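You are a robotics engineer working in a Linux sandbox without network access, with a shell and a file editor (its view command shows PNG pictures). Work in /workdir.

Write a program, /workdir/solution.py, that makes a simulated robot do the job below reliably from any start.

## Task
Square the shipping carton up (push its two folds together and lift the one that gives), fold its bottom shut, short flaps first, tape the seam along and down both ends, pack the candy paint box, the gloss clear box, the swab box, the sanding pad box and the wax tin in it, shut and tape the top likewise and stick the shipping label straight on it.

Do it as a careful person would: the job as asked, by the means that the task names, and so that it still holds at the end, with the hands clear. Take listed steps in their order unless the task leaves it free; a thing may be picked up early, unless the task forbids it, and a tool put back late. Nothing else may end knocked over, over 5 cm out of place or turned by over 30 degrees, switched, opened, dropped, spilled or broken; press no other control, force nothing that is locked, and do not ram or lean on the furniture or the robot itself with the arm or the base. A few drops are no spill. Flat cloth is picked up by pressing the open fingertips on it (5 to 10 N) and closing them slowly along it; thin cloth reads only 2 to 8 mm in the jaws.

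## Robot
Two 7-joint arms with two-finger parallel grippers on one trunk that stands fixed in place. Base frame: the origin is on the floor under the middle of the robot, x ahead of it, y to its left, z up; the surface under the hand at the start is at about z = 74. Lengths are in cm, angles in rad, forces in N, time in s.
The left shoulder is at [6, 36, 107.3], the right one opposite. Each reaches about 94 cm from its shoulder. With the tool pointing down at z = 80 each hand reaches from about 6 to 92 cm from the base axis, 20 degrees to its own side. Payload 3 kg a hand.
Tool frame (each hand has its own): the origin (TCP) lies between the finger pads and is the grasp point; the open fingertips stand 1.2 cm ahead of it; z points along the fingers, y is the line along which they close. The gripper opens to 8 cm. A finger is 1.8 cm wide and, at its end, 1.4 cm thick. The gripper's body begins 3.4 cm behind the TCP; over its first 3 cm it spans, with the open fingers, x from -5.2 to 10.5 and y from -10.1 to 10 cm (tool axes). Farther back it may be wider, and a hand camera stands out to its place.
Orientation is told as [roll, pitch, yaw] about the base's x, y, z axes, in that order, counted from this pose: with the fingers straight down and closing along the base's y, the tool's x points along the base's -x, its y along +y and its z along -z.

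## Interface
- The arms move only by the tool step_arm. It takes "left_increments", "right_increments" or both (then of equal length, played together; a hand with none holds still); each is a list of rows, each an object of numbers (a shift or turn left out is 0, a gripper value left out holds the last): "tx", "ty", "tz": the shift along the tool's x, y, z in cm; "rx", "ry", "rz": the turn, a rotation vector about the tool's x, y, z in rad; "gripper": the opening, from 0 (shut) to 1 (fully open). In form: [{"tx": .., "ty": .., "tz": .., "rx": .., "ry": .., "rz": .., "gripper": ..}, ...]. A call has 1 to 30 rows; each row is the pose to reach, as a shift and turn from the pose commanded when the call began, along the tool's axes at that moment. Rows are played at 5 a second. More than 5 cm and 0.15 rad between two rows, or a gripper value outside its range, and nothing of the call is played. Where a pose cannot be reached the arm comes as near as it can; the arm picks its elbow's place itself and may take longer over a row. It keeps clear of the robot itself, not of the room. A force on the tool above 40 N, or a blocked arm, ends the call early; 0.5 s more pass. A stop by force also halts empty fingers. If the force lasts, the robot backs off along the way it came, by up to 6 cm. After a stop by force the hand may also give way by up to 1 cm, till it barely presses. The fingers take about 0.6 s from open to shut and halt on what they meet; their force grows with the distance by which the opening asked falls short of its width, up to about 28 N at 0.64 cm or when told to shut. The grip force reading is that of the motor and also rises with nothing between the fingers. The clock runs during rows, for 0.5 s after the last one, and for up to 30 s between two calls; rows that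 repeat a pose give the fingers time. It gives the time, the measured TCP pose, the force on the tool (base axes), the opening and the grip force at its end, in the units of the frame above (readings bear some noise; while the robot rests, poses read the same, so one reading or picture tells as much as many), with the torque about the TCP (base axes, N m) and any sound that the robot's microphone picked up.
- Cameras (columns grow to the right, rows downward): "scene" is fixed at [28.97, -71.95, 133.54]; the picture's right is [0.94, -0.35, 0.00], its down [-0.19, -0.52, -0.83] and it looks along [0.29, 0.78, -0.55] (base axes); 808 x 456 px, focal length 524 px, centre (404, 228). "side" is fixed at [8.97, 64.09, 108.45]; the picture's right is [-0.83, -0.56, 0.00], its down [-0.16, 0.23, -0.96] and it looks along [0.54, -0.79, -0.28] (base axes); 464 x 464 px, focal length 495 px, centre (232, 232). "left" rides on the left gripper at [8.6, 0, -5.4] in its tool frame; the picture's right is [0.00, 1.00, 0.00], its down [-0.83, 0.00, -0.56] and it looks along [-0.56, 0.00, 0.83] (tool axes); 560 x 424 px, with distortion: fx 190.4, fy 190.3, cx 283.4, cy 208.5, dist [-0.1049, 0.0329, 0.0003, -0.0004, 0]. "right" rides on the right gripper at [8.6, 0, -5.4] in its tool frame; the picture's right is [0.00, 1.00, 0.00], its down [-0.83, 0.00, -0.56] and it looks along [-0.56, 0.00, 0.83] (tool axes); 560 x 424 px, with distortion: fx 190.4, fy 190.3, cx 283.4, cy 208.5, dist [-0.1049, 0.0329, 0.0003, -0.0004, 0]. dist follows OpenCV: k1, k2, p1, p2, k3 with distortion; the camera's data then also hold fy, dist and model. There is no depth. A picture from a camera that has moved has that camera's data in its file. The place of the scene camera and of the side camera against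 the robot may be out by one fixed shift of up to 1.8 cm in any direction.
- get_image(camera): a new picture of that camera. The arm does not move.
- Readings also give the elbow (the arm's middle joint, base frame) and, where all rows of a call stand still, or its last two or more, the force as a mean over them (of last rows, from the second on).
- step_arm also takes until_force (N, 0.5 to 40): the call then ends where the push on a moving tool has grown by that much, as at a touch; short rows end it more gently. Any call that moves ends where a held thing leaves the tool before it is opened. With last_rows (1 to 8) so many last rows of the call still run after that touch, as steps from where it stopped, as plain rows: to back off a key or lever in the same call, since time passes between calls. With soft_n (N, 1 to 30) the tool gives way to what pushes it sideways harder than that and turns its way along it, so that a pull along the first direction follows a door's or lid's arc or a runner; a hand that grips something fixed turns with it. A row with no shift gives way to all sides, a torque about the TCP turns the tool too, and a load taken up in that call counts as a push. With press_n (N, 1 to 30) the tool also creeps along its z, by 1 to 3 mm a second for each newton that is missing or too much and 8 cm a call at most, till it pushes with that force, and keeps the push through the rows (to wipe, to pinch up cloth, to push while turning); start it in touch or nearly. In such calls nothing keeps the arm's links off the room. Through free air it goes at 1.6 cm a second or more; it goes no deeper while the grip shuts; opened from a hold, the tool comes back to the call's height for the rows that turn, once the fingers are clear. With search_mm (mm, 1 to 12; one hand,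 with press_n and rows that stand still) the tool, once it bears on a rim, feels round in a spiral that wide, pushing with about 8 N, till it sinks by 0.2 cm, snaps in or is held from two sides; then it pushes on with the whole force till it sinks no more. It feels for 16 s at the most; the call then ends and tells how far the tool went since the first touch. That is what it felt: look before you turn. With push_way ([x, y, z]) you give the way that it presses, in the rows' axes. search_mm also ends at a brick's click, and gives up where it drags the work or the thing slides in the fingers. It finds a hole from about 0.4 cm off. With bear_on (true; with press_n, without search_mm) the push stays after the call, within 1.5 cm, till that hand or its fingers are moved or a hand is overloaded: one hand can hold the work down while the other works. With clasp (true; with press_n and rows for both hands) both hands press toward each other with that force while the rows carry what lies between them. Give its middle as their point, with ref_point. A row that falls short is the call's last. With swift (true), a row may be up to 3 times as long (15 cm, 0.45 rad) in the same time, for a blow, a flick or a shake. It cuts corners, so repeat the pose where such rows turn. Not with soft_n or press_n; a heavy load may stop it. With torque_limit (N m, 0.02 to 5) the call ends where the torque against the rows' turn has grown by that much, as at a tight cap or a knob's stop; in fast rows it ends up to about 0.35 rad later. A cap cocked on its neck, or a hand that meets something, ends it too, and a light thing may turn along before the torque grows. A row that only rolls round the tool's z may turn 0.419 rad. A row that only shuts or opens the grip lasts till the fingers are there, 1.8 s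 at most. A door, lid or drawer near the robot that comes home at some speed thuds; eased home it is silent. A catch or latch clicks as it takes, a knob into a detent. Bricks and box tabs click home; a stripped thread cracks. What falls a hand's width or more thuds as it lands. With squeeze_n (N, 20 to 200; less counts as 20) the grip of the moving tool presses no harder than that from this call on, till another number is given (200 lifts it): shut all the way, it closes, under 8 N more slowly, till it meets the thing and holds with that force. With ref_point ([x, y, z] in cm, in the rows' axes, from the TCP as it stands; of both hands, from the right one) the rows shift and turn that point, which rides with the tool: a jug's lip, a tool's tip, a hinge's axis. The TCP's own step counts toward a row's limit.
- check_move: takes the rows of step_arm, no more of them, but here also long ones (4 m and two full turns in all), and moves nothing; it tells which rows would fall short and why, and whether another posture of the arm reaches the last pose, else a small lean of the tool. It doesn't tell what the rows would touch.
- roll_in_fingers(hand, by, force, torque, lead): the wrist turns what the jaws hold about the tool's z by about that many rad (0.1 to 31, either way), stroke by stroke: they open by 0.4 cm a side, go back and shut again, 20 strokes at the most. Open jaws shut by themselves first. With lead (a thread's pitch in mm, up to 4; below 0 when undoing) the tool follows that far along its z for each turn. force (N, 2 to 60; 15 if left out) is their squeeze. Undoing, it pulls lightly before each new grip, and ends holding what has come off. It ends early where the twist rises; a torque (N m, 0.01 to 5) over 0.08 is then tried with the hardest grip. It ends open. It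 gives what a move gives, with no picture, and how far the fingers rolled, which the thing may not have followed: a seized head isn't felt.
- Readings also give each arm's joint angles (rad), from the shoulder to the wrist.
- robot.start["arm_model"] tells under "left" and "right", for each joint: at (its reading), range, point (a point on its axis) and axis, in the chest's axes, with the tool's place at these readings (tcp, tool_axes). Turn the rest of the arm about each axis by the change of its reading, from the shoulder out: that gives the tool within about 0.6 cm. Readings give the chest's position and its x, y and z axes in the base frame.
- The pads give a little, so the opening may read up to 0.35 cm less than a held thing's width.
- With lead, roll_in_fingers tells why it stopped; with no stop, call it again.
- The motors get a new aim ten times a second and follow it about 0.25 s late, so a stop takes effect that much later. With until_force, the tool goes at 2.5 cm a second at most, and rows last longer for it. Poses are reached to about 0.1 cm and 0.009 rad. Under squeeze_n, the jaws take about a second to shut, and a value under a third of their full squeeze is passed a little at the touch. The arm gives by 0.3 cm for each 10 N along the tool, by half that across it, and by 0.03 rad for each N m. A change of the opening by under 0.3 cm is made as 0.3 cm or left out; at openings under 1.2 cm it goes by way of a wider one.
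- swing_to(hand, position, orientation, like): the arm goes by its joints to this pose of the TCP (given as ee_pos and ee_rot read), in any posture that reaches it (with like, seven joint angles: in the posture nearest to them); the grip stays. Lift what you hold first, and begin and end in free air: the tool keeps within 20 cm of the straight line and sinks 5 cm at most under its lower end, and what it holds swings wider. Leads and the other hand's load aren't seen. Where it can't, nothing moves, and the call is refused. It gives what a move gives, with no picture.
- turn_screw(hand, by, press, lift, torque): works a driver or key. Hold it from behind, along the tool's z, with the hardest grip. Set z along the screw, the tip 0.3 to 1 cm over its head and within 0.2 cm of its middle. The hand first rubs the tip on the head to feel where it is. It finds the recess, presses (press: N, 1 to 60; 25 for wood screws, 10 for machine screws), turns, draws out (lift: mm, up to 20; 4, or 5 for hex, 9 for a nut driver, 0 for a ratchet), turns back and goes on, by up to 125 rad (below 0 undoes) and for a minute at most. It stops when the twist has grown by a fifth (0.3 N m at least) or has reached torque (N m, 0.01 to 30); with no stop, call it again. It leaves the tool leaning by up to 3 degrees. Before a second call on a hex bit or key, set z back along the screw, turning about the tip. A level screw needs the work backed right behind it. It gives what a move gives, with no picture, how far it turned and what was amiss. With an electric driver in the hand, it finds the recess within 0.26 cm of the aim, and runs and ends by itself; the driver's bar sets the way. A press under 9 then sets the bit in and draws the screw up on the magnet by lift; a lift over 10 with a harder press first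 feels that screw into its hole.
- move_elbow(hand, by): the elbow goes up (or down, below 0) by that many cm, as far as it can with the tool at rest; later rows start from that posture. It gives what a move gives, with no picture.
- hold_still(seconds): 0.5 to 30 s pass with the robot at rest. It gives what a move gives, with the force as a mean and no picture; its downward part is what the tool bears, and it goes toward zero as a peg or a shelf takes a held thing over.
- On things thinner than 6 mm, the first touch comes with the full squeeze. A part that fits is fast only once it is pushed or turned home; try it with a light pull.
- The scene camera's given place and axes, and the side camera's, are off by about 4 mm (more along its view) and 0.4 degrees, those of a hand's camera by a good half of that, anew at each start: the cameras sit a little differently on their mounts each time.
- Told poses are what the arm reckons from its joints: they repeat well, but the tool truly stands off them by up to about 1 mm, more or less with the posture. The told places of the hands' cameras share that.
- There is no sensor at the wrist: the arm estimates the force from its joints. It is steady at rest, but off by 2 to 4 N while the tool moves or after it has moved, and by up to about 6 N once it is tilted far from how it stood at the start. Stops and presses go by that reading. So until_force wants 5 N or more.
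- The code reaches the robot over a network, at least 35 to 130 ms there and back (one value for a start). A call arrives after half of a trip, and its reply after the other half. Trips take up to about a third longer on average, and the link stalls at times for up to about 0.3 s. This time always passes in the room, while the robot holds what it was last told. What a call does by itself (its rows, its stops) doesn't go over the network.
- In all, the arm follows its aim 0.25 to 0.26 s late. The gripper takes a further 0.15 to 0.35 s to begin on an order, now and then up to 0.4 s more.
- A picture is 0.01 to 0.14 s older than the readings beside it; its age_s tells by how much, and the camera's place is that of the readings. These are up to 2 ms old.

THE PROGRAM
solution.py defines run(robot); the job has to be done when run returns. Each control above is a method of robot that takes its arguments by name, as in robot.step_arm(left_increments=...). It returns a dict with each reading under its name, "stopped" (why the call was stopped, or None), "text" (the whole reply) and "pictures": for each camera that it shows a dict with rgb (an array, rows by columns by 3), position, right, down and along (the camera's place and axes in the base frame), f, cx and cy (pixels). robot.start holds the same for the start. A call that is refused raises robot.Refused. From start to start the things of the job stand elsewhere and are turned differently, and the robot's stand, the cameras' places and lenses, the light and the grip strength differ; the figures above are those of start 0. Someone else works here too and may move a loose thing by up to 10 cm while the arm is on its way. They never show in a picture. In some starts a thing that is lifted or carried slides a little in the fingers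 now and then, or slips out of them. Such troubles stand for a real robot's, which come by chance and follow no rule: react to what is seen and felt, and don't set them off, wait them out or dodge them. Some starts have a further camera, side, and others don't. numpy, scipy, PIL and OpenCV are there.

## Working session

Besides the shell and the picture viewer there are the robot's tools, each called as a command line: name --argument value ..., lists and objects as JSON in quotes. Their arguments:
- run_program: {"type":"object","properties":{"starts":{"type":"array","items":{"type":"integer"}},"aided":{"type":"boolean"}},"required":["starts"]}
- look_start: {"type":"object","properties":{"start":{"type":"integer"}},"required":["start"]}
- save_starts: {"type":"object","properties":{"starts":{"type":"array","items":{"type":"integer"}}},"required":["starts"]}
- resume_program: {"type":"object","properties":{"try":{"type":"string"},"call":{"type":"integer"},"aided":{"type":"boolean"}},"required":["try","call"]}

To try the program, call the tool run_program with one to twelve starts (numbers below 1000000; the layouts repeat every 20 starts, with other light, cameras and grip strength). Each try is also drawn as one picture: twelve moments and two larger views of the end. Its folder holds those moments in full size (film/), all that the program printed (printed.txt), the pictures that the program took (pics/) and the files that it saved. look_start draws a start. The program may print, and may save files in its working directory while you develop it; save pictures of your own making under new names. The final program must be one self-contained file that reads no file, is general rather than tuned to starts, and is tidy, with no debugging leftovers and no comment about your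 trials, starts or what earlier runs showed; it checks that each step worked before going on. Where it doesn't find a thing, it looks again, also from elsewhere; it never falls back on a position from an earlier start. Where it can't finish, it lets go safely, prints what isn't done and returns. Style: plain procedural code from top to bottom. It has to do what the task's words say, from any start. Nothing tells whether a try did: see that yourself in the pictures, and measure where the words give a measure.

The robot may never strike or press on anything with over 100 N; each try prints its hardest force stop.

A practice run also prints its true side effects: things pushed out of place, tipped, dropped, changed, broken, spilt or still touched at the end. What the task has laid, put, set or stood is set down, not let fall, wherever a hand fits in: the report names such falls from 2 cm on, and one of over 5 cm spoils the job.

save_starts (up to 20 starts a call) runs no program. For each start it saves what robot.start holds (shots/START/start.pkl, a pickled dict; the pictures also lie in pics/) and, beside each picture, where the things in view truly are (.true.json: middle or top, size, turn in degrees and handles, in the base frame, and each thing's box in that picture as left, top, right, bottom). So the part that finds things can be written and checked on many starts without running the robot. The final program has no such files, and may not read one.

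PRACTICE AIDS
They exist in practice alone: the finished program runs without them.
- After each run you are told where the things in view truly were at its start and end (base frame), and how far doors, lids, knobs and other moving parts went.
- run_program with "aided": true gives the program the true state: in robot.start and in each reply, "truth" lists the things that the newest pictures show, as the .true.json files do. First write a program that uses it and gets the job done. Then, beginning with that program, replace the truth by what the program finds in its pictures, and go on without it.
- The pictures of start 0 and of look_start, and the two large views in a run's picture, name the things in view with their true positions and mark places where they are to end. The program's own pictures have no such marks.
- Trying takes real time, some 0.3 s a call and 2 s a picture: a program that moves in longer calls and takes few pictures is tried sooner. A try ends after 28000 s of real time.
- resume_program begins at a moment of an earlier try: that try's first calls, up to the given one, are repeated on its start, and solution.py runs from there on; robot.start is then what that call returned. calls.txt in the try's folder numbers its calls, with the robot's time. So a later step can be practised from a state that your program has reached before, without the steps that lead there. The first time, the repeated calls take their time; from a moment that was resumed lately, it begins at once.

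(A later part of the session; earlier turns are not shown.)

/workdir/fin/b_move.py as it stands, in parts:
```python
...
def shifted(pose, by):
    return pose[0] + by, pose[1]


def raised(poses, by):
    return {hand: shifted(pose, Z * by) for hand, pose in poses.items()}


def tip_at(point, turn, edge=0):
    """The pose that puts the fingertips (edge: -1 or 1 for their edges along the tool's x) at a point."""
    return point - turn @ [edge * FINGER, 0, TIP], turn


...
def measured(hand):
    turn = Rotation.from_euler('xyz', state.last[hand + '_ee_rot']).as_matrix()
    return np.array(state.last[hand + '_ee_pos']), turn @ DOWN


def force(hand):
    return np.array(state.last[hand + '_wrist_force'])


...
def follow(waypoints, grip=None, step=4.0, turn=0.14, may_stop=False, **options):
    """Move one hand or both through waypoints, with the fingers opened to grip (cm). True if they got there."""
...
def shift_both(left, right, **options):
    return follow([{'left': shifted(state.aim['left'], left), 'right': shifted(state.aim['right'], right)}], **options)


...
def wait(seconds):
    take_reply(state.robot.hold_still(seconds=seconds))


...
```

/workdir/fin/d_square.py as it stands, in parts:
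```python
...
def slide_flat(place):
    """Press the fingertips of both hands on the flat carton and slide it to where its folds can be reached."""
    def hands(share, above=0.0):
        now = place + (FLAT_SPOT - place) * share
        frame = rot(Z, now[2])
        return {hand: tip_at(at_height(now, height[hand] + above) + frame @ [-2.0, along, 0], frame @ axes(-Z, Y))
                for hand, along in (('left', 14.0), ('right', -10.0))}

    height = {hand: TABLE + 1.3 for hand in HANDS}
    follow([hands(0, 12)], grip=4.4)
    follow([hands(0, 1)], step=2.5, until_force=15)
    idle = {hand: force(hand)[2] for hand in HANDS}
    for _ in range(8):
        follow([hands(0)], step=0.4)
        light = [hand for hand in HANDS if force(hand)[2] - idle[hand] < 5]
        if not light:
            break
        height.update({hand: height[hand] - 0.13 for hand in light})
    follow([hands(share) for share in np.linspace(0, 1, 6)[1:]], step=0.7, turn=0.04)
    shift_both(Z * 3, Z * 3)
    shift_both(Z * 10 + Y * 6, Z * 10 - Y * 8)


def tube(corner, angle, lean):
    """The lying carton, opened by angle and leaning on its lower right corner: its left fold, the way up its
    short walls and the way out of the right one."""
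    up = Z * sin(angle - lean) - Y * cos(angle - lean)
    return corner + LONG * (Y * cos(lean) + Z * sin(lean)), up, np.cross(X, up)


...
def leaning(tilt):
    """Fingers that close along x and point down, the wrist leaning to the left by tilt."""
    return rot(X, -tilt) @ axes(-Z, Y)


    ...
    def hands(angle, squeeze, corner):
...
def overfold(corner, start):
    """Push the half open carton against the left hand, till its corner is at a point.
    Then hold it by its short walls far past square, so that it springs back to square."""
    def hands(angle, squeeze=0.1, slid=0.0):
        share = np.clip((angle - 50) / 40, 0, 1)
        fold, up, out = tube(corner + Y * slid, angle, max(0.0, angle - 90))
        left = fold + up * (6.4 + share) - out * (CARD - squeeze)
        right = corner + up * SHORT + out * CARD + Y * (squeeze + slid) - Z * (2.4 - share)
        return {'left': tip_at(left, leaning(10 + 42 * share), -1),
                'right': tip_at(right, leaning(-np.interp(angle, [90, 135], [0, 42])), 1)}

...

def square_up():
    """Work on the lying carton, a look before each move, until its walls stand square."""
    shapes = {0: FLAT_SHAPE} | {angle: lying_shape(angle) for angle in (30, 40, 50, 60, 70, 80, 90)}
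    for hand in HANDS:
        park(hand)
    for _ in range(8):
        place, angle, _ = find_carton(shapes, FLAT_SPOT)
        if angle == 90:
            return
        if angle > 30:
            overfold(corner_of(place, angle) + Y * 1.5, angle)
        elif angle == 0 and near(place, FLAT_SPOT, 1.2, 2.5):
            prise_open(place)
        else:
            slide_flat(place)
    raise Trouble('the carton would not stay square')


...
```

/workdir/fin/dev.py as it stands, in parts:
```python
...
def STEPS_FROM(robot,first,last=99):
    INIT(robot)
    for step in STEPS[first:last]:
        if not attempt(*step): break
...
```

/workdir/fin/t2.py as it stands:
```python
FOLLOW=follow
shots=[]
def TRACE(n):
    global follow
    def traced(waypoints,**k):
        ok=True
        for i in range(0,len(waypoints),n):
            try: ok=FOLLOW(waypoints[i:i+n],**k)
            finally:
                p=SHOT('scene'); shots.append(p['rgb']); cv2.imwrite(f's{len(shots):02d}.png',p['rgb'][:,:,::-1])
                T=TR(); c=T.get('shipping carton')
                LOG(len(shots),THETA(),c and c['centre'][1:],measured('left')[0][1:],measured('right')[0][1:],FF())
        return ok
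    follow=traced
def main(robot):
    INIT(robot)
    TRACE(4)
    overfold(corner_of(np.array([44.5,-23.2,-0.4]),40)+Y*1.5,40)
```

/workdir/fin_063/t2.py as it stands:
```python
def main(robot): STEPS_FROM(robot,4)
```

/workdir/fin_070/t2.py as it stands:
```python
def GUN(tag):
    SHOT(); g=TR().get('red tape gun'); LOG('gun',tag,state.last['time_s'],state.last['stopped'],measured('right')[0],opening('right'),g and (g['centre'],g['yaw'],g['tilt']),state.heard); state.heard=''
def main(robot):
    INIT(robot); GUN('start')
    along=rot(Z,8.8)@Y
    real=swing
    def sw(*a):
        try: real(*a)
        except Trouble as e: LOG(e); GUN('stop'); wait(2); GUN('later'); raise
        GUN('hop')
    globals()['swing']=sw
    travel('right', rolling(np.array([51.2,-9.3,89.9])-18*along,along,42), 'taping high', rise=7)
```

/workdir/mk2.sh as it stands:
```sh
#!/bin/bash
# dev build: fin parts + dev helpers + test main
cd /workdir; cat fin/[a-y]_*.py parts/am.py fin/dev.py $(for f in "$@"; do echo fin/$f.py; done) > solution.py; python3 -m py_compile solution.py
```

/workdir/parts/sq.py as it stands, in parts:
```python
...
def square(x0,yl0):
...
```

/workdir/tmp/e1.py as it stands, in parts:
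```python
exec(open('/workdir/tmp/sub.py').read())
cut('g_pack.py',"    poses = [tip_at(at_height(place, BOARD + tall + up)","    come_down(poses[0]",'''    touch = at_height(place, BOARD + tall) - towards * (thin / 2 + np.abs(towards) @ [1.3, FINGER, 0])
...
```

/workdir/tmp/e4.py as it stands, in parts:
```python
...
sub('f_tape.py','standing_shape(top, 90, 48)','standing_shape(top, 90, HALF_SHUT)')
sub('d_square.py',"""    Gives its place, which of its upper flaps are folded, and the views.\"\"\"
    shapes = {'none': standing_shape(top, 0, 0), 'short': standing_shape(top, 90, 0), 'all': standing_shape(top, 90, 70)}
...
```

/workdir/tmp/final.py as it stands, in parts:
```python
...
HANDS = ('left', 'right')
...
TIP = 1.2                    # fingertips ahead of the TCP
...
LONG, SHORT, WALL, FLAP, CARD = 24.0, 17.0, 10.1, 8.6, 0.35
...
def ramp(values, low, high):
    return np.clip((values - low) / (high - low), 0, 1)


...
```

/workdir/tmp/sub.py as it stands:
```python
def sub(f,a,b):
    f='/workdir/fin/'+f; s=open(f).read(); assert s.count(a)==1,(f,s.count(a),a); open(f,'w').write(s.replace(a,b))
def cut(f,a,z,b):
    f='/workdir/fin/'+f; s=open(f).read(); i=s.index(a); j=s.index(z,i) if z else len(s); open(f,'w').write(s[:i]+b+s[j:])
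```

```bash
cd /workdir && cat runs/094_start31/log.txt | cut -c1-170 | head -22
```

```text
1 [39.7] [-16.7, 74.2] [-6.95, 79.78] [-45.13, 83.7] L[0.2,-0.3,1.1] R[1.7,1.7,1.6]
2 [40.2] [-15.3, 74.2] [-6.76, 79.81] [-41.42, 83.81] L[-0.1,4.1,3.0] R[0.4,-7.0,3.8]
3 [48.0] [-15.3, 74.2] [-6.12, 80.41] [-39.86, 85.48] L[-1.7,3.5,1.8] R[1.8,-3.3,4.2]
4 [59.3] [-15.5, 74.2] [-5.22, 80.99] [-37.45, 87.49] L[-0.8,3.2,1.4] R[-0.7,-2.6,1.4]
5 [70.3] [-15.9, 74.2] [-4.28, 81.43] [-34.8, 89.11] L[-0.4,-0.2,0.7] R[0.9,-0.5,0.6]
6 [79.2] [-15.8, 74.4] [-3.13, 81.81] [-32.03, 90.28] L[0.3,-0.3,0.5] R[0.4,-1.8,0.7]
7 [88.2] [-15.8, 74.5] [-1.86, 81.8] [-29.14, 90.93] L[-1.7,1.3,0.2] R[0.9,-0.8,2.4]
8 [95.9] [-16.6, 74.2] [-1.62, 84.3] [-28.39, 91.01] L[-0.9,2.6,-1.3] R[0.1,-0.7,2.0]
9 [107.7] [-18.6, 75.2] [-2.19, 87.68] [-28.54, 90.93] L[-1.7,4.5,-2.7] R[0.2,-3.4,3.8]
10 [120.4] [-18.9, 77.1] [-2.32, 90.83] [-27.72, 90.67] L[-0.7,2.3,-1.8] R[-0.5,-1.9,1.5]
11 [132.4] [-19.4, 78.7] [-2.64, 93.81] [-26.63, 90.52] L[-1.1,1.9,-2.6] R[0.1,-1.5,1.7]
12 [135.0] [-16.7, 81.0] [-3.46, 96.56] [-25.62, 90.39] L[-1.6,1.9,-1.7] R[0.0,-3.2,1.3]
13 [135.0] [-14.2, 82.8] [-4.27, 98.48] [-24.84, 90.2] L[-1.3,3.0,-0.1] R[0.1,-2.1,0.9]
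14 [125.6] [-12.9, 81.4] [-1.72, 95.37] [-24.78, 90.45] L[-0.8,2.3,0.6] R[-0.1,-1.1,1.2]
15 [123.7] [-15.7, 78.0] [0.15, 91.81] [-24.7, 90.69] L[-1.0,1.5,-0.1] R[2.0,-0.4,1.4]
16 [112.3] [-15.8, 75.3] [1.58, 88.07] [-24.55, 90.86] L[-1.3,3.4,-1.2] R[2.5,-1.8,1.4]
17 [107.5] [-15.9, 74.2] [2.08, 85.15] [-24.43, 90.96] L[-1.8,-0.2,-0.9] R[1.4,0.1,1.5]
18 [91.9] [-15.9, 74.2] [3.64, 85.39] [-32.33, 90.97] L[-1.5,-0.2,0.1] R[0.3,-0.8,1.4]
19 [91.9] [-15.9, 74.2] [3.7, 101.45] [-32.4, 102.94] L[-0.2,0.0,-1.1] R[1.1,1.2,0.0]
## end 144.8
```

```bash
cd /workdir && python3 - <<'E'
exec(open('/workdir/tmp/sub.py').read())
cut('d_square.py','''    def hands(angle, squeeze=0.1, slid=0.0):''','''def square_up():''','''    def hands(angle, slid=0.0):
        share = np.clip((angle - 50) / 45, 0, 1)
        fold, up, out = tube(corner + Y * slid, angle, max(0.0, angle - 100))
        left = fold + up * (6.4 + 1.5 * share) - out * (CARD - 0.15)
        right = corner + Y * (0.15 + slid) + up * SHORT + out * CARD - (up if angle > 90 else Z) * (2.4 + share)
        return {'left': tip_at(left, leaning(10 + 46 * share), -1),
                'right': tip_at(right, leaning(-np.interp(angle, [100, 134], [0, 34])), 1)}

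    wide = hands(start) | {'right': shifted(hands(start)['right'], -Y * 4)}
    follow([raised(wide, 14), wide], grip=4.4, step=2)
    follow([hands(start)], step=0.4)
    follow([hands(angle) for angle in np.arange(start, 100, 2.5)])
    follow([hands(angle) for angle in np.linspace(100, 134, 18)])
    wait(4.5)
    follow([hands(angle) for angle in np.linspace(134, 98, 16)[1:]])
    shift_both(Y * 1.5 + Z * 0.3, -Y * 8, step=0.5)
    shift_both(Z * 16, Z * 12)


''')
E
sed -n '/^def overfold/,/^def square_up/p' fin/d_square.py; sed -i 's/np.array(\[44.5,-23.2,-0.4\])/np.array([44.3,-24.4,-0.5])/' fin/t2.py; ./mk2.sh t2
```

```text
def overfold(corner, start):
    """Push the half open carton against the left hand, till its corner is at a point.
    Then hold it by its short walls far past square, so that it springs back to square."""
    def hands(angle, slid=0.0):
        share = np.clip((angle - 50) / 45, 0, 1)
        fold, up, out = tube(corner + Y * slid, angle, max(0.0, angle - 100))
        left = fold + up * (6.4 + 1.5 * share) - out * (CARD - 0.15)
        right = corner + Y * (0.15 + slid) + up * SHORT + out * CARD - (up if angle > 90 else Z) * (2.4 + share)
        return {'left': tip_at(left, leaning(10 + 46 * share), -1),
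                'right': tip_at(right, leaning(-np.interp(angle, [100, 134], [0, 34])), 1)}

    wide = hands(start) | {'right': shifted(hands(start)['right'], -Y * 4)}
    follow([raised(wide, 14), wide], grip=4.4, step=2)
    follow([hands(start)], step=0.4)
    follow([hands(angle) for angle in np.arange(start, 100, 2.5)])
    follow([hands(angle) for angle in np.linspace(100, 134, 18)])
    wait(4.5)
    follow([hands(angle) for angle in np.linspace(134, 98, 16)[1:]])
    shift_both(Y * 1.5 + Z * 0.3, -Y * 8, step=0.5)
    shift_both(Z * 16, Z * 12)


def square_up():
```

resume_program --try "091_start30" --call 46 --aided true

```text
start 30: the program ran to its end; ended at 146 s after 41 calls; force stops 0; side effects: none; picture: runs/095_start30/film.png
truly, at the start (base frame, cm): shipping carton middle [44.8, -7.5, 74.2], turned -96.0 degrees; candy paint box middle [41.8, 25.5, 76.7], turned -7.0 degrees; shipping carton inside top [40.4, -7.1, 82.8], turned -96.0 degrees; gloss clear box middle [57.7, 23.5, 76.7], turned -7.0 degrees; swab box middle [39.1, 15.7, 75.9], turned -7.0 degrees; sanding pad box middle [50.3, 14.3, 76.3], turned -7.0 degrees; wax tin middle [60.6, 13.1, 76.1], turned -97.0 degrees; shipping label middle [66.9, -27.2, 81.5], turned -95.0 degrees; shipping carton front top flap middle [54.1, -8.5, 74.2], turned to 0.0 degrees (shut 90.0, open 0.0); shipping carton back top flap middle [52.4, -25.4, 75.2], turned to 0.0 degrees (shut 90.0, open 0.0); shipping carton back wall middle [43.1, -24.4, 75.2], turned to 178.0 degrees (shut 90.0, open 0.0); shipping carton left top flap middle [54.1, -4.9, 74.9], turned to 0.0 degrees (shut 90.0, open 0.0); shipping carton left wall middle [45.2, -4.0, 74.9], turned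 to 2.0 degrees (shut 90.0, open 0.0); shipping carton front bottom flap middle [35.5, -6.5, 74.2], turned to 0.0 degrees (shut 90.0, open 0.0); shipping carton back bottom flap middle [33.7, -23.4, 75.2], turned to 0.0 degrees (shut 90.0, open 0.0); shipping carton left bottom flap middle [36.2, -3.1, 74.9], turned to 0.0 degrees (shut 90.0, open 0.0)
truly, at the end (base frame, cm): shipping carton middle [44.6, -19.2, 74.2], turned -90.0 degrees; candy paint box middle [41.8, 25.5, 76.7], turned -7.0 degrees; shipping carton inside top [40.2, -19.3, 82.8], turned -90.0 degrees; gloss clear box middle [57.7, 23.5, 76.7], turned -7.0 degrees; swab box middle [39.1, 15.7, 75.9], turned -7.0 degrees; sanding pad box middle [50.3, 14.3, 76.3], turned -7.0 degrees; wax tin middle [60.6, 13.1, 76.1], turned -97.0 degrees; shipping label middle [66.9, -27.2, 81.5], turned -95.0 degrees; shipping carton left wall middle [44.6, -7.0, 82.9], turned to 90.2 degrees (shut 90.0, open 0.0); shipping carton right wall middle [44.7, -31.4, 82.9], turned to 90.2 degrees (shut 90.0, open 0.0); shipping carton back wall middle [44.6, -19.1, 91.5], turned to 89.8 degrees (shut 90.0, open 0.0); shipping carton left bottom flap middle [35.6, -7.0, 82.9], turned to 0.0 degrees (shut 90.0, open 0.0); shipping carton left top flap middle [53.6, -7.0, 82.9], turned to 0.0 degrees (shut 90.0, open 0.0); shipping carton right bottom flap middle [35.7, -31.4, 82.9], turned to -0.0 degrees (shut 90.0, open 0.0); shipping carton right top flap middle [53.7, -31.4, 82.9], turned to -0.0 degrees (shut 90.0, open 0.0); shipping carton back bottom flap middle [35.2, -19.2, 91.5], turned to 0.0 degrees (shut 90.0, open 0.0)
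truly, parts that move: shipping carton front top flap turns from 90 (shut) to 0 (open) degrees: 0 at the start, 0 to 0.6 on the way, 0.6 at the end; shipping carton back top flap turns from 90 (shut) to 0 (open) degrees: 0 at the start, 0 to 0 on the way, 0 at the end; shipping carton back wall turns from 90 (shut) to 0 (open) degrees: 178 at the start, 45.4 to 178 on the way, 89.8 at the end; shipping carton left top flap turns from 90 (shut) to 0 (open) degrees: 0 at the start, 0 to 0 on the way, 0 at the end; shipping carton left wall turns from 90 (shut) to 0 (open) degrees: 2 at the start, 2 to 134.6 on the way, 90.2 at the end; shipping carton front bottom flap turns from 90 (shut) to 0 (open) degrees: 0 at the start, 0 to 0.1 on the way, 0.1 at the end; shipping carton back bottom flap turns from 90 (shut) to 0 (open) degrees: 0 at the start, 0 to 0 on the way, 0 at the end; shipping carton left bottom flap turns from 90 (shut) to 0 (open) degrees: 0 at the start, 0 to 0 on the way, 0 at the end
```

```bash
cd /workdir && cat runs/095_start30/log.txt | cut -c1-170 | head -22
```

```text
1 [39.0] [-16.6, 74.2] [-8.04, 79.71] [-46.44, 83.83] L[1.0,-0.2,-0.2] R[-0.4,1.1,0.3]
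2 [39.4] [-16.3, 74.2] [-7.93, 79.74] [-42.61, 83.9] L[-1.3,3.5,1.8] R[-1.2,-7.4,3.5]
3 [46.8] [-16.3, 74.2] [-7.32, 80.33] [-41.09, 85.52] L[0.4,3.6,1.2] R[0.6,-5.2,2.1]
4 [57.0] [-16.3, 74.2] [-6.38, 80.98] [-38.78, 87.31] L[-0.4,4.1,0.4] R[-1.9,-6.2,3.4]
5 [67.6] [-16.3, 74.2] [-5.36, 81.64] [-36.17, 88.37] L[-0.3,3.0,1.1] R[0.7,-5.0,4.3]
6 [77.7] [-16.4, 74.2] [-4.17, 82.01] [-33.37, 89.13] L[-0.1,2.8,-0.4] R[-1.6,-3.1,3.3]
7 [88.0] [-16.4, 74.2] [-2.85, 82.28] [-30.39, 89.55] L[1.5,2.1,-1.9] R[-1.0,-2.5,5.9]
8 [98.4] [-16.6, 74.2] [-1.59, 82.17] [-27.86, 89.11] L[0.4,1.2,-1.0] R[-0.2,-5.0,0.4]
9 [107.1] [-17.7, 74.6] [-1.3, 84.55] [-27.44, 88.93] L[0.8,3.3,-4.0] R[0.3,-4.3,3.7]
10 [117.9] [-18.0, 76.7] [-1.98, 87.91] [-27.48, 88.75] L[-0.9,2.5,-4.3] R[0.7,-0.7,1.2]
11 [125.8] [-18.5, 78.3] [-3.02, 91.08] [-27.65, 88.56] L[0.7,1.6,-3.5] R[0.6,-2.0,0.5]
12 [133.6] [-19.0, 79.9] [-4.49, 94.0] [-27.73, 88.48] L[-0.2,1.7,-2.4] R[-0.1,-0.6,3.1]
13 [134.6] [-18.5, 80.9] [-5.35, 95.51] [-27.78, 88.37] L[0.4,0.8,-2.3] R[2.3,-1.3,2.3]
14 [125.4] [-17.5, 79.2] [-3.45, 92.0] [-27.64, 88.54] L[1.2,0.0,-0.9] R[-0.3,-2.0,3.0]
15 [117.5] [-17.5, 77.1] [-2.08, 88.21] [-27.48, 88.77] L[0.1,0.9,-0.8] R[-0.2,-3.3,1.3]
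16 [111.6] [-19.2, 74.2] [-1.38, 84.26] [-27.31, 88.89] L[0.7,-1.1,0.5] R[-1.9,-0.4,1.5]
17 [109.9] [-19.2, 74.2] [-1.51, 82.04] [-27.64, 89.01] L[0.4,-0.2,-0.1] R[-0.1,-0.8,-0.8]
18 [90.2] [-19.2, 74.2] [-0.11, 82.37] [-35.67, 89.01] L[1.0,-2.8,-1.2] R[0.0,0.1,-1.2]
19 [90.2] [-19.2, 74.2] [-0.07, 98.4] [-35.62, 101.11] L[0.2,-1.6,-2.8] R[1.8,0.5,-1.7]
## end 146.1
```

```bash
cd /workdir && python3 - <<'E'
exec(open('/workdir/tmp/sub.py').read())
cut('d_square.py','''    def hands(angle, slid=0.0):''','''def square_up():''','''    def hands(angle):
        share, slid = ramp(angle, 50, 95), Y * 2 * ramp(angle, 105, 134)
        fold, up, out = tube(corner + slid, angle, max(0.0, angle - 100))
        left = fold + up * (6.4 + 1.5 * share) - out * (CARD - 0.15)
        right = corner + slid + Y * 0.15 + up * SHORT + out * CARD - (up if angle > 90 else Z) * (2.4 + share)
        return {'left': tip_at(left, leaning(10 + 46 * share), -1),
                'right': tip_at(right, leaning(-34 * ramp(angle, 100, 134)), 1)}

    wide = hands(start) | {'right': shifted(hands(start)['right'], -Y * 4)}
    follow([raised(wide, 14), wide], grip=4.4, step=2)
    follow([hands(start)], step=0.4)
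    follow([hands(angle) for angle in np.arange(start, 100, 2.5)])
    follow([hands(angle) for angle in np.linspace(100, 134, 18)])
    wait(4.5)
    follow([raised(hands(angle), 0) for angle in np.linspace(134, 98, 16)[1:]])
    shift_both(Y * 1.5 + Z * 0.3, -Y * 8, step=0.5)
    shift_both(Z * 16, Z * 12)


''')
E
echo
```

```text
(no output)
```

```bash
cd /workdir && python3 - <<'E'
exec(open('/workdir/tmp/sub.py').read())
cut('d_square.py','''def overfold(corner, start):''','''def square_up():''','''def overfold(corner, start):
    """Push the half open carton against the left hand, which brings its corner to a known point.
    Then hold it by its short walls far past square, so that it springs back to square."""
    def hands(angle, slid=0.0):
        share = ramp(angle, 50, 95)
        fold, up, out = tube(corner + Y * slid, angle, max(0.0, angle - 100))    # it stays on the bench till past square
        left = fold + up * (6.4 + 1.5 * share) - out * (CARD - 0.15)
        right = corner + Y * (slid + 0.15) + up * SHORT + out * CARD - (up if angle > 90 else Z) * (2.4 + share)
        return {'left': tip_at(left, leaning(10 + 46 * share), -1),
                'right': tip_at(right, leaning(-34 * ramp(angle, 100, 134)), 1)}

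    wide = hands(start) | {'right': shifted(hands(start)['right'], -Y * 4)}
    follow([raised(wide, 14), wide], grip=4.4, step=2)
    follow([hands(start)], step=0.4)
    follow([hands(angle) for angle in np.arange(start, 100, 2.5)])
    follow([hands(angle, 2 * ramp(angle, 110, 134)) for angle in np.linspace(100, 134, 18)])
    wait(4.5)
    follow([hands(angle, 2) for angle in np.linspace(134, 98, 16)[1:]])
    shift_both(Y * 1.5 + Z * 0.3, -Y * 8, step=0.5)
    shift_both(Z * 16, Z * 12)


''')
sub('d_square.py','''    follow([hands(0, 1)], step=2.5, until_force=15)
    idle = {hand''','''    follow([hands(0, 1)], step=2.5, until_force=30)
    idle = {hand''')
sub('d_square.py','''"""Press the fingertips of both hands on the flat carton and slide it to where its folds can be reached."""''','''"""Press the carton flat with the fingertips of both hands and slide it to where its folds can be reached."""''')
E
cat > fin/t2.py <<'E'
def main(robot):
    STEPS_FROM(robot,0,2)
E
./mk2.sh t2; sed -n 55,64p runs/091_start30/calls.txt
```

```text
55 148.9 s swing_to
56 149.9 s swing_to
57 151.2 s swing_to
58 152.8 s swing_to
59 154.4 s swing_to
60 155.5 s swing_to
61 156.5 s swing_to
62 157.6 s swing_to
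63 158.6 s swing_to
64 159.5 s swing_to
```

resume_program --try "091_start30" --call 54 --aided true

```text
start 30: the program ran to its end; ended at 734 s after 237 calls; force stops 0; side effects: none; picture: runs/096_start30/film.png
truly, at the start (base frame, cm): shipping carton middle [44.8, -7.5, 74.2], turned -96.0 degrees; candy paint box middle [41.8, 25.5, 76.7], turned -7.0 degrees; shipping carton inside top [40.4, -7.1, 82.8], turned -96.0 degrees; gloss clear box middle [57.7, 23.5, 76.7], turned -7.0 degrees; swab box middle [39.1, 15.7, 75.9], turned -7.0 degrees; sanding pad box middle [50.3, 14.3, 76.3], turned -7.0 degrees; wax tin middle [60.6, 13.1, 76.1], turned -97.0 degrees; shipping label middle [66.9, -27.2, 81.5], turned -95.0 degrees; shipping carton front top flap middle [54.1, -8.5, 74.2], turned to 0.0 degrees (shut 90.0, open 0.0); shipping carton back top flap middle [52.4, -25.4, 75.2], turned to 0.0 degrees (shut 90.0, open 0.0); shipping carton back wall middle [43.1, -24.4, 75.2], turned to 178.0 degrees (shut 90.0, open 0.0); shipping carton left top flap middle [54.1, -4.9, 74.9], turned to 0.0 degrees (shut 90.0, open 0.0); shipping carton left wall middle [45.2, -4.0, 74.9], turned to 2.0 degrees (shut 90.0, open 0.0); shipping carton front bottom flap middle [35.5, -6.5, 74.2], turned to 0.0 degrees (shut 90.0, open 0.0); shipping carton back bottom flap middle [33.7, -23.4, 75.2], turned to 0.0 degrees (shut 90.0, open 0.0); shipping carton left bottom flap middle [36.2, -3.1, 74.9], turned to 0.0 degrees (shut 90.0, open 0.0)
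truly, at the end (base frame, cm): shipping carton middle [42.4, -11.1, 87.6], turned -80.0 degrees; candy paint box middle [41.8, 25.5, 76.7], turned -7.0 degrees; shipping carton inside top [50.9, -9.5, 92.1], turned -80.0 degrees; gloss clear box middle [57.7, 23.5, 76.7], turned -7.0 degrees; swab box middle [39.1, 15.7, 75.9], turned -7.0 degrees; sanding pad box middle [50.3, 14.3, 76.3], turned -7.0 degrees; wax tin middle [60.6, 13.1, 76.1], turned -97.0 degrees; shipping label middle [66.9, -27.2, 81.5], turned -95.0 degrees; shipping carton left bottom flap middle [48.8, 2.2, 96.6], turned to -0.5 degrees (shut 90.0, open 0.0); shipping carton right bottom flap middle [53.2, -21.8, 96.6], turned to 0.5 degrees (shut 90.0, open 0.0); shipping carton front bottom flap middle [42.4, -11.1, 97.0], turned to 0.7 degrees (shut 90.0, open 0.0); shipping carton back bottom flap middle [59.6, -8.6, 97.0], turned to -0.2 degrees (shut 90.0, open 0.0); shipping carton left wall middle [48.8, 2.1, 87.6], turned to 87.8 degrees (shut 90.0, open 0.0); shipping carton right wall middle [53.2, -21.8, 87.6], turned to 87.8 degrees (shut 90.0, open 0.0); shipping carton back wall middle [59.6, -8.6, 87.6], turned to 92.2 degrees (shut 90.0, open 0.0); shipping carton left top flap middle [48.8, 2.1, 78.7], turned to 0.0 degrees (shut 90.0, open 0.0)
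truly, parts that move: shipping carton front top flap turns from 90 (shut) to 0 (open) degrees: 0 at the start, 0 to 0.6 on the way, 0.2 at the end; shipping carton back top flap turns from 90 (shut) to 0 (open) degrees: 0 at the start, -2.6 to 0 on the way, -0.7 at the end; shipping carton back wall turns from 90 (shut) to 0 (open) degrees: 178 at the start, 45.1 to 178 on the way, 92.2 at the end; shipping carton left top flap turns from 90 (shut) to 0 (open) degrees: 0 at the start, 0 to 0.1 on the way, 0 at the end; shipping carton left wall turns from 90 (shut) to 0 (open) degrees: 2 at the start, 2 to 134.9 on the way, 87.8 at the end; shipping carton front bottom flap turns from 90 (shut) to 0 (open) degrees: 0 at the start, 0 to 6.3 on the way, 0.7 at the end; shipping carton back bottom flap turns from 90 (shut) to 0 (open) degrees: 0 at the start, -2.1 to 0 on the way, -0.2 at the end; shipping carton left bottom flap turns from 90 (shut) to 0 (open) degrees: 0 at the start, -5.7 to 0 on the way, -0.5 at the end
Trouble while trying to square the carton up: a move ended early: stopped in row 5 (right hand): the force on the tool changed by as much as was asked; the commanded pose now lies on the row's line, as far along as the tool got
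Trouble while trying to square the carton up: a move ended early: stopped in row 5 (right hand): the force on the tool changed by as much as was asked; the commanded pose now lies on the row's line, as far along as the tool got
Trouble while trying to square the carton up: a move ended early: stopped in row 5 (right hand): the force on the tool changed by as much as was asked; the commanded pose now lies on the row's line, as far along as the tool got
Trouble while trying to square the carton up: a move ended early: stopped in row 5 (right hand): the force on the tool changed by as much as was asked; the commanded pose now lies on the row's line, as far along as the tool got
Trouble while trying to square the carton up: a move ended early: stopped in row 5 (right hand): the force on the tool changed by as much as was asked; the commanded pose now lies on the row's line, as far along as the tool got
```

```bash
cd /workdir && cat runs/096_start30/log.txt | cut -c1-170 | head -32; W=170 ./sum.py 11 | head -70
```

```text
## square the carton up 147.9 call  
 v2 the carton 30 [44.2,-25.3,-0.7] q .25 .36 .27 .26 .25 .23 .26 .26 err [-0.2,-0.1,-0.7] [27.6] bB=0 bT=0 lB=0 lT=0 rB=-0
!! stopped in row 5 (right hand): the force on the tool changed by as much as was asked; the commanded pose now lies on the row's line, as far along as the tool got []
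EXC follow:raise Trouble('a move ended early: ' + (stop or 'o < slide_flat:follow([hands(0, 1)], step=2.5, until_force=30) < square_up:slide_flat(place) < attempt:step(*a
    194.0 left [42.37, -11.36, 78.98] [0.56, 0.63, 0.34, 2.01, -0.38, 0.56, -0.41] w4.39 right [42.01, -35.28, 80.04] [-0.48, 0.18, 0.39, 2.82, -0.44, 0.16, 1.93] w4.36 L
## square the carton up 209.2 call  
 v4 the carton 40 [44.4,-23.2,0.9] q .28 .25 .28 .25 .23 .21 .23 .19 err [0.1,0.8,-0.1] [20.9] bB=-1 bT=-1 lB=-1 lT=0 rB=1
 v6 the carton 0 [43.9,-24.3,0.3] q .28 .25 .28 .25 .23 .21 .23 .19 err [-0.4,-0.3,-0.7] [20.9] bB=-1 bT=-1 lB=-1 lT=0 rB=1
!! stopped in row 5 (right hand): the force on the tool changed by as much as was asked; the commanded pose now lies on the row's line, as far along as the tool got []
EXC follow:raise Trouble('a move ended early: ' + (stop or 'o < slide_flat:follow([hands(0, 1)], step=2.5, until_force=30) < square_up:slide_flat(place) < attempt:step(*a
    306.6 left [41.8, -10.22, 78.73] [0.56, 0.61, 0.34, 2.05, -0.38, 0.54, -0.4] w4.39 right [42.06, -34.23, 79.95] [-0.45, 0.18, 0.38, 2.82, -0.47, 0.14, 1.95] w4.36 L[0
## square the carton up 320.9 call  
 v8 the carton 0 [44.0,-23.7,0.4] q .29 .26 .28 .25 .22 .21 .23 .18 err [-0.3,-0.4,-0.6] [20.0] bB=-1 bT=-1 lB=-1 lT=0 rB=1
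!! stopped in row 5 (right hand): the force on the tool changed by as much as was asked; the commanded pose now lies on the row's line, as far along as the tool got []
EXC follow:raise Trouble('a move ended early: ' + (stop or 'o < slide_flat:follow([hands(0, 1)], step=2.5, until_force=30) < square_up:slide_flat(place) < attempt:step(*a
    351.2 left [42.1, -9.68, 78.74] [0.56, 0.61, 0.32, 2.07, -0.36, 0.52, -0.41] w4.39 right [42.2, -33.47, 79.83] [-0.42, 0.19, 0.36, 2.82, -0.48, 0.13, 1.96] w4.39 L[0.
## square the carton up 366.3 call  
 v10 the carton 0 [44.1,-23.1,0.7] q .30 .25 .27 .24 .22 .20 .18 .17 err [-0.4,-0.3,-1.3] [19.2] bB=-1 bT=-1 lB=-1 lT=0 rB=1
!! stopped in row 5 (right hand): the force on the tool changed by as much as was asked; the commanded pose now lies on the row's line, as far along as the tool got []
EXC follow:raise Trouble('a move ended early: ' + (stop or 'o < slide_flat:follow([hands(0, 1)], step=2.5, until_force=30) < square_up:slide_flat(place) < attempt:step(*a
    397.4 left [41.97, -9.12, 78.35] [0.56, 0.61, 0.32, 2.08, -0.39, 0.51, -0.39] w4.39 right [42.38, -32.9, 79.58] [-0.35, 0.2, 0.3, 2.8, -0.56, 0.12, 2.05] w4.32 L[-1.2
## square the carton up 413.3 call  
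 v12 the carton 0 [44.3,-22.5,1.1] q .30 .25 .27 .24 .21 .20 .19 .17 err [-0.4,-0.3,-0.9] [18.7] bB=-1 bT=-1 lB=-1 lT=0 rB=1
!! stopped in row 5 (right hand): the force on the tool changed by as much as was asked; the commanded pose now lies on the row's line, as far along as the tool got []
EXC follow:raise Trouble('a move ended early: ' + (stop or 'o < slide_flat:follow([hands(0, 1)], step=2.5, until_force=30) < square_up:slide_flat(place) < attempt:step(*a
    441.6 left [42.06, -8.66, 78.17] [0.56, 0.6, 0.3, 2.1, -0.35, 0.49, -0.42] w4.39 right [42.59, -32.18, 79.4] [-0.33, 0.21, 0.3, 2.8, -0.52, 0.12, 2.03] w4.36 L[-0.4,0
## square the carton up 456.4 call  
 v14 the carton 0 [44.7,-22.0,1.7] q .31 .25 .27 .23 .20 .18 .18 .24 err [-0.3,-0.3,-1.3] [18.6] bB=-1 bT=-1 lB=-1 lT=0 rB=1
 v16 the carton 0 [44.7,-14.4,3.3] q .45 .25 .20 .22 .18 .20 .12 .24 err [-0.2,-0.3,0.3] [2.0] bB=-0 fB=1 lB=-1 lT=0 rB=0
 v18 the carton 0 [44.5,-14.9,0.2] q .44 .29 .25 .27 .24 .25 .17 .28 err [-0.3,-0.3,0.2] [2.0] bB=-0 bT=-1 fB=1 lB=-1 rB=0
pinch 26.15 0.91 L[1.3,25.6,5.5] R[-1.2,-26.0,2.1]
 v20 the carton 40 [44.6,-23.8,-0.3] q .20 .26 .40 .32 .25 .29 .26 .25 err [-0.2,1.1,-0.3] [40.3] bB=-0 bT=-1 lB=-0 lT=0 rB=0
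== 091_start23
[square carton up 0.0] v6 the carton 40 [44.7,-23.9,-0.2] q .24 .28 .36 .29 .26 .29 .26 .23 err [0.5,1.4,-0.2] [39.9] bB=0 bT=0 lB=0 lT=0 rB=0
[tape bottom 346.7] hover [0.0,-1.09,0.0] 0.48
  v36 the tape gun ('hub up',0) [42.5,-49.9,4.1] q .40 .71 .39 .17 .13 .23 .22 .24 .23 err [1.0,-0.1,0.1]
[pack candy paint box 601.1] v46 the carton (0,0) [51.2,-9.7,9.6] q .32 .29 .20 .20 .23 err [0.2,0.2,-0.7] [89.2] bT=1 fT=1 lT=0 rB=90 rT=-0
[pack gloss clear box 658.6] !! stopped in row 12 (left hand): touch
[pack swab box 710.0] v61 the carton (0,0) [51.2,-9.6,9.5] q .32 .30 .21 .21 .23 err [0.2,0.4,-0.9] [89.2] bT=1 fT=1 lT=0 rB=90 rT=-0
[pack sanding pad box 755.1] v68 the carton (0,0) [51.2,-9.7,9.9] q .31 .30 .21 .21 .23 err [0.2,0.3,-0.5] [89.2] bT=1 fT=1 lT=0 rB=90 rT=-0
[pack wax tin 803.3] v75 the carton (0,0) [51.2,-9.7,9.8] q .31 .30 .21 .21 .23 err [0.2,0.3,-0.7] [89.2] bT=1 fT=1 lB=90 lT=0 rT=-0
[fold top shut 848.6] v82 the carton (0,0) [51.2,-9.7,9.9] q .30 .29 .21 .21 .23 err [0.2,0.3,-0.5] [89.2] bT=1 fT=1 lT=0 rB=90 rT=-0
  v86 the carton (90,0) [51.3,-9.4,10.1] q .24 .31 .23 .22 .28 err [0.3,0.5,-0.5] [89.2] bT=1 fT=1 lT=88 rB=90 rT=89
  hover [0.47,-0.34,-0.24] 0.32
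  v90 the carton (90,0) [51.3,-9.4,9.8] q .24 .31 .23 .22 .27 err [0.3,0.5,-0.9] [89.2] bT=1 fT=1 lB=90 lT=90 rT=90
[tape top 967.4] v94 the carton (90,50) [51.2,-9.6,10.4] q .16 .18 .19 .32 .32 err [0.3,0.5,-0.8] [89.2] bT=49 fT=47 lT=90 rB=90 rT=90
  v102 the tape gun ('hub up',0) [42.5,-49.8,5.1] q .40 .71 .40 .16 .13 .31 .22 .23 .24 err [1.0,-0.1,0.1]
[stick label on 1151.7] in fingers [4.91,-0.56,0.0] 0.63
  label end [-4.0,-2.5,0.0] yaw -0.2 tilt 0 z [84.5,84.5]
  ## end 1311.2
  > The carton is packed, taped and labelled.
== 091_start29
[square carton up 0.0] v6 the carton 40 [44.7,-23.6,-0.1] q .25 .30 .37 .29 .23 .27 .23 .21 err [0.2,1.4,-0.1] [39.5] bB=0 bT=0 lB=0 lT=0 rB=-0
[pack candy paint box 603.2] !! stopped in row 4 (left hand): touch
  !! stopped in row 10 (left hand): touch
  !! stopped in row 11 (left hand): touch
  EXC follow < move < grip < pack changed by as much as was asked; the commanded pose now lies on the row's line,as far along as the tool got")
[stick label on 1239.2] v120 the label near [69.9,-27.2,-13.1] q .32 err [0.1,0.1,-0.1]
  EXC close_in < take_label < stick_label < attempt Trouble('the label was lost from sight')
[stick label on 1336.9] v124 the label near [69.9,-27.2,-13.1] q .43 err [0.1,0.1,-0.1]
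  match white [2.0,-2.4,-0.5] 0.28
  label end [-4.0,-2.0,0.0] yaw 0.2 tilt 0 z [84.5,84.5]
  ## end 1436.9
  > The carton is packed, taped and labelled.
== 091_start30
[square carton up 0.0] v12 the carton 30 [44.5,-25.2,0.1] q .28 .32 .29 .28 .25 .24 .25 .22 err [0.0,0.0,0.1] [24.7] bB=0 bT=-1 fB=0 fT=1 lB=0 lT=0
  v16 the carton 30 [44.6,-25.1,0.5] q .28 .31 .29 .28 .25 .23 .25 .26 err [-0.1,0.0,-0.5] [24.3] bB=0 bT=-1 fB=0 fT=1 lB=0 lT=0
  EXC square_up < attempt Trouble('the carton would not stay square')
[square carton up 482.3] v18 the carton 30 [44.6,-25.1,0.7] q .28 .31 .30 .28 .25 .23 .25 .26 err [-0.1,0.0,-0.3] [24.3] bB=0 bT=-1 fB=0 fT=1 lB=0 lT=0
  v20 the carton 30 [44.7,-25.1,1.0] q .28 .31 .29 .27 .25 .23 .25 .25 err [-0.1,-0.1,0.0] [24.2] bB=0 bT=-1 fB=0 fT=1 lB=0 lT=0
  v22 the carton 30 [44.8,-25.0,1.3] q .29 .32 .30 .27 .25 .23 .24 .25 err [0.0,-0.0,0.3] [24.1] bB=0 bT=-1 fB=0 fT=1 lB=0 lT=0
  v24 the carton 30 [44.8,-25.1,1.6] q .29 .32 .29 .26 .25 .22 .24 .25 err [-0.1,0.0,-0.4] [24.1] bB=0 bT=-1 fB=0 fT=1 lB=0 lT=0
  v26 the carton 30 [44.8,-25.0,1.6] q .29 .32 .29 .26 .24 .21 .24 .25 err [-0.1,-0.0,-0.4] [23.9] bB=0 bT=-1 fB=0 fT=1 lB=0 lT=0
  v28 the carton 30 [44.8,-24.9,1.9] q .29 .32 .29 .26 .24 .21 .24 .24 err [-0.1,0.1,-0.1] [23.8] bB=0 bT=-1 fB=0 fT=1 lB=0 lT=0
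  EXC square_up < attempt Trouble('the carton would not stay square')
[square carton up 999.8] v34 the carton 30 [45.0,-24.3,2.0] q .30 .31 .30 .27 .22 .22 .24 .19 err [-0.1,-0.1,0.0] [25.1] bB=0 bT=-1 fB=0 fT=1 lB=0 lT=0
  v36 the carton 0 [44.9,-24.4,1.7] q .30 .28 .29 .26 .22 .21 .22 .19 err [-0.2,-0.3,-0.3] [22.5] bB=0 bT=-1 fB=0 fT=1 lB=0 lT=0
  !! stopped in row 5 (right hand): touch
  EXC follow < slide_flat < square_up < attempt changed by as much as was asked; the commanded pose now lies on the row's line,as far along as the tool got")
[square carton up 1104.2] v38 the carton 0 [44.9,-23.7,2.4] q .32 .26 .29 .25 .20 .19 .21 .18 err [-0.3,-0.3,-0.6] [20.9] bB=-1 bT=-1 fB=1 fT=0 lB=-1 lT=0
  !! stopped in row 5 (right hand): touch
  EXC follow < slide_flat < square_up < attempt changed by as much as was asked; the commanded pose now lies on the row's line,as far along as the tool got")
[square carton up 1147.3] v40 the carton 0 [44.8,-23.1,2.9] q .31 .23 .27 .23 .19 .17 .21 .16 err [-0.3,-0.3,-1.1] [20.4] bB=-1 bT=-1 fB=1 fT=0 lB=-1 lT=0
  !! stopped in row 5 (right hand): touch
  EXC follow < slide_flat < square_up < attempt changed by as much as was asked; the commanded pose now lies on the row's line,as far along as the tool got")
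[square carton up 1190.2] v42 the carton 0 [44.8,-22.6,3.3] q .32 .24 .27 .23 .19 .17 .15 .22 err [-0.2,-0.2,-0.7] [19.7] bB=-1 bT=-1 fB=1 fT=0 lB=-1 lT=0
  !! stopped in row 5 (right hand): touch
  EXC follow < slide_flat < square_up < attempt changed by as much as was asked; the commanded pose now lies on the row's line,as far along as the tool got")
[square carton up 1235.6] v44 the carton 0 [44.8,-22.2,3.5] q .32 .24 .27 .22 .18 .16 .16 .22 err [-0.1,-0.3,-0.5] [19.1] bB=-1 bT=-1 fB=1 fT=0 lB=-1 lT=0
  !! stopped in row 13 (right hand): the force on the tool passed its limit at 41 N (the readings are from after the stop)
  EXC follow < overfold < square_up < attempt  passed its limit at 41 N (the readings are from after the stop); the commanded pose is now the measured one')
[square carton up 1429.8] !! stopped in row 12 (right hand): the force on the tool passed its limit at 40 N (the readings are from after the stop)
  EXC follow < overfold < square_up < attempt  passed its limit at 40 N (the readings are from after the stop); the commanded pose is now the measured one')
  ## end 1490.1
  > Not done: square the carton up; stand it on its top flaps; fold the bottom shut; tape the bottom; tu
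== 091_start31
[square carton up 0.0] v6 the carton 40 [44.5,-23.2,-0.4] q .25 .32 .48 .32 .25 .30 .29 .26 err [-0.2,2.0,-0.4] [39.7] bB=0 bT=0 lB=0 lT=0 rB=0 rT=-0
[pack sanding pad box 755.6] v68 ding pad box good [50.2,15.0,10.3] q .44 err [-0.5,0.2,2.3]
[stick label on 1157.6] in fingers [6.34,-0.97,-4.44] 0.57
  label end [-4.2,-2.7,0.0] yaw 0.1 tilt 0 z [84.5,84.6]
  ## end 1313.7
  > The carton is packed, taped and labelled.Exception ignored on flushing sys.stdout:
BrokenPipeError: [Errno 32] Broken pipe
```

```bash
cd /workdir && python3 - <<'E'
exec(open('/workdir/tmp/sub.py').read())
sub('d_square.py','''    follow([hands(0, 1)], step=2.5, until_force=30)
    idle = {hand: force(hand)[2] for hand in HANDS}
''','''    idle = {hand: force(hand)[2] for hand in HANDS}
    if follow([hands(0, 1)], step=2.5, until_force=15, may_stop=True):
        idle = {hand: force(hand)[2] for hand in HANDS}
    else:
        height = {hand: measured(hand)[0][2] - TIP for hand in HANDS}    # the carton rests on something
''')
sub('d_square.py','for angle in (30, 40, 50, 60, 70, 80, 90)}','for angle in range(20, 91, 10)}')
E
./mk2.sh t2
```

```text
(no output)
```

resume_program --try "091_start30" --call 54 --aided true

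```text
start 30: the program ran to its end; ended at 623 s after 191 calls; force stops 0; side effects: none; picture: runs/097_start30/film.png
truly, at the start (base frame, cm): shipping carton middle [44.8, -7.5, 74.2], turned -96.0 degrees; candy paint box middle [41.8, 25.5, 76.7], turned -7.0 degrees; shipping carton inside top [40.4, -7.1, 82.8], turned -96.0 degrees; gloss clear box middle [57.7, 23.5, 76.7], turned -7.0 degrees; swab box middle [39.1, 15.7, 75.9], turned -7.0 degrees; sanding pad box middle [50.3, 14.3, 76.3], turned -7.0 degrees; wax tin middle [60.6, 13.1, 76.1], turned -97.0 degrees; shipping label middle [66.9, -27.2, 81.5], turned -95.0 degrees; shipping carton front top flap middle [54.1, -8.5, 74.2], turned to 0.0 degrees (shut 90.0, open 0.0); shipping carton back top flap middle [52.4, -25.4, 75.2], turned to 0.0 degrees (shut 90.0, open 0.0); shipping carton back wall middle [43.1, -24.4, 75.2], turned to 178.0 degrees (shut 90.0, open 0.0); shipping carton left top flap middle [54.1, -4.9, 74.9], turned to 0.0 degrees (shut 90.0, open 0.0); shipping carton left wall middle [45.2, -4.0, 74.9], turned to 2.0 degrees (shut 90.0, open 0.0); shipping carton front bottom flap middle [35.5, -6.5, 74.2], turned to 0.0 degrees (shut 90.0, open 0.0); shipping carton back bottom flap middle [33.7, -23.4, 75.2], turned to 0.0 degrees (shut 90.0, open 0.0); shipping carton left bottom flap middle [36.2, -3.1, 74.9], turned to 0.0 degrees (shut 90.0, open 0.0)
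truly, at the end (base frame, cm): shipping carton middle [42.5, -11.2, 87.6], turned -80.0 degrees; candy paint box middle [41.8, 25.5, 76.7], turned -7.0 degrees; shipping carton inside top [51.0, -9.7, 92.1], turned -80.0 degrees; gloss clear box middle [57.7, 23.5, 76.7], turned -7.0 degrees; swab box middle [39.1, 15.7, 75.9], turned -7.0 degrees; sanding pad box middle [50.3, 14.3, 76.3], turned -7.0 degrees; wax tin middle [60.6, 13.1, 76.1], turned -97.0 degrees; shipping label middle [66.9, -27.2, 81.5], turned -95.0 degrees; shipping carton left bottom flap middle [48.9, 2.0, 96.6], turned to -0.7 degrees (shut 90.0, open 0.0); shipping carton right bottom flap middle [53.2, -21.9, 96.6], turned to 0.8 degrees (shut 90.0, open 0.0); shipping carton front bottom flap middle [42.6, -11.2, 97.0], turned to 0.8 degrees (shut 90.0, open 0.0); shipping carton back bottom flap middle [59.7, -8.8, 97.0], turned to -0.4 degrees (shut 90.0, open 0.0); shipping carton left wall middle [49.0, 2.0, 87.6], turned to 87.6 degrees (shut 90.0, open 0.0); shipping carton right wall middle [53.3, -22.0, 87.6], turned to 87.6 degrees (shut 90.0, open 0.0); shipping carton back wall middle [59.7, -8.8, 87.6], turned to 92.4 degrees (shut 90.0, open 0.0); shipping carton left top flap middle [49.0, 2.0, 78.7], turned to -0.0 degrees (shut 90.0, open 0.0)
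truly, parts that move: shipping carton front top flap turns from 90 (shut) to 0 (open) degrees: 0 at the start, 0 to 0 on the way, 0 at the end; shipping carton back top flap turns from 90 (shut) to 0 (open) degrees: 0 at the start, -0.8 to 0 on the way, -0.7 at the end; shipping carton back wall turns from 90 (shut) to 0 (open) degrees: 178 at the start, 45.1 to 178 on the way, 92.4 at the end; shipping carton left top flap turns from 90 (shut) to 0 (open) degrees: 0 at the start, -0.1 to 0 on the way, -0 at the end; shipping carton left wall turns from 90 (shut) to 0 (open) degrees: 2 at the start, 2 to 134.9 on the way, 87.6 at the end; shipping carton front bottom flap turns from 90 (shut) to 0 (open) degrees: 0 at the start, 0 to 3.4 on the way, 0.8 at the end; shipping carton back bottom flap turns from 90 (shut) to 0 (open) degrees: 0 at the start, -1.2 to 0 on the way, -0.4 at the end; shipping carton left bottom flap turns from 90 (shut) to 0 (open) degrees: 0 at the start, -2.9 to 0 on the way, -0.7 at the end
```

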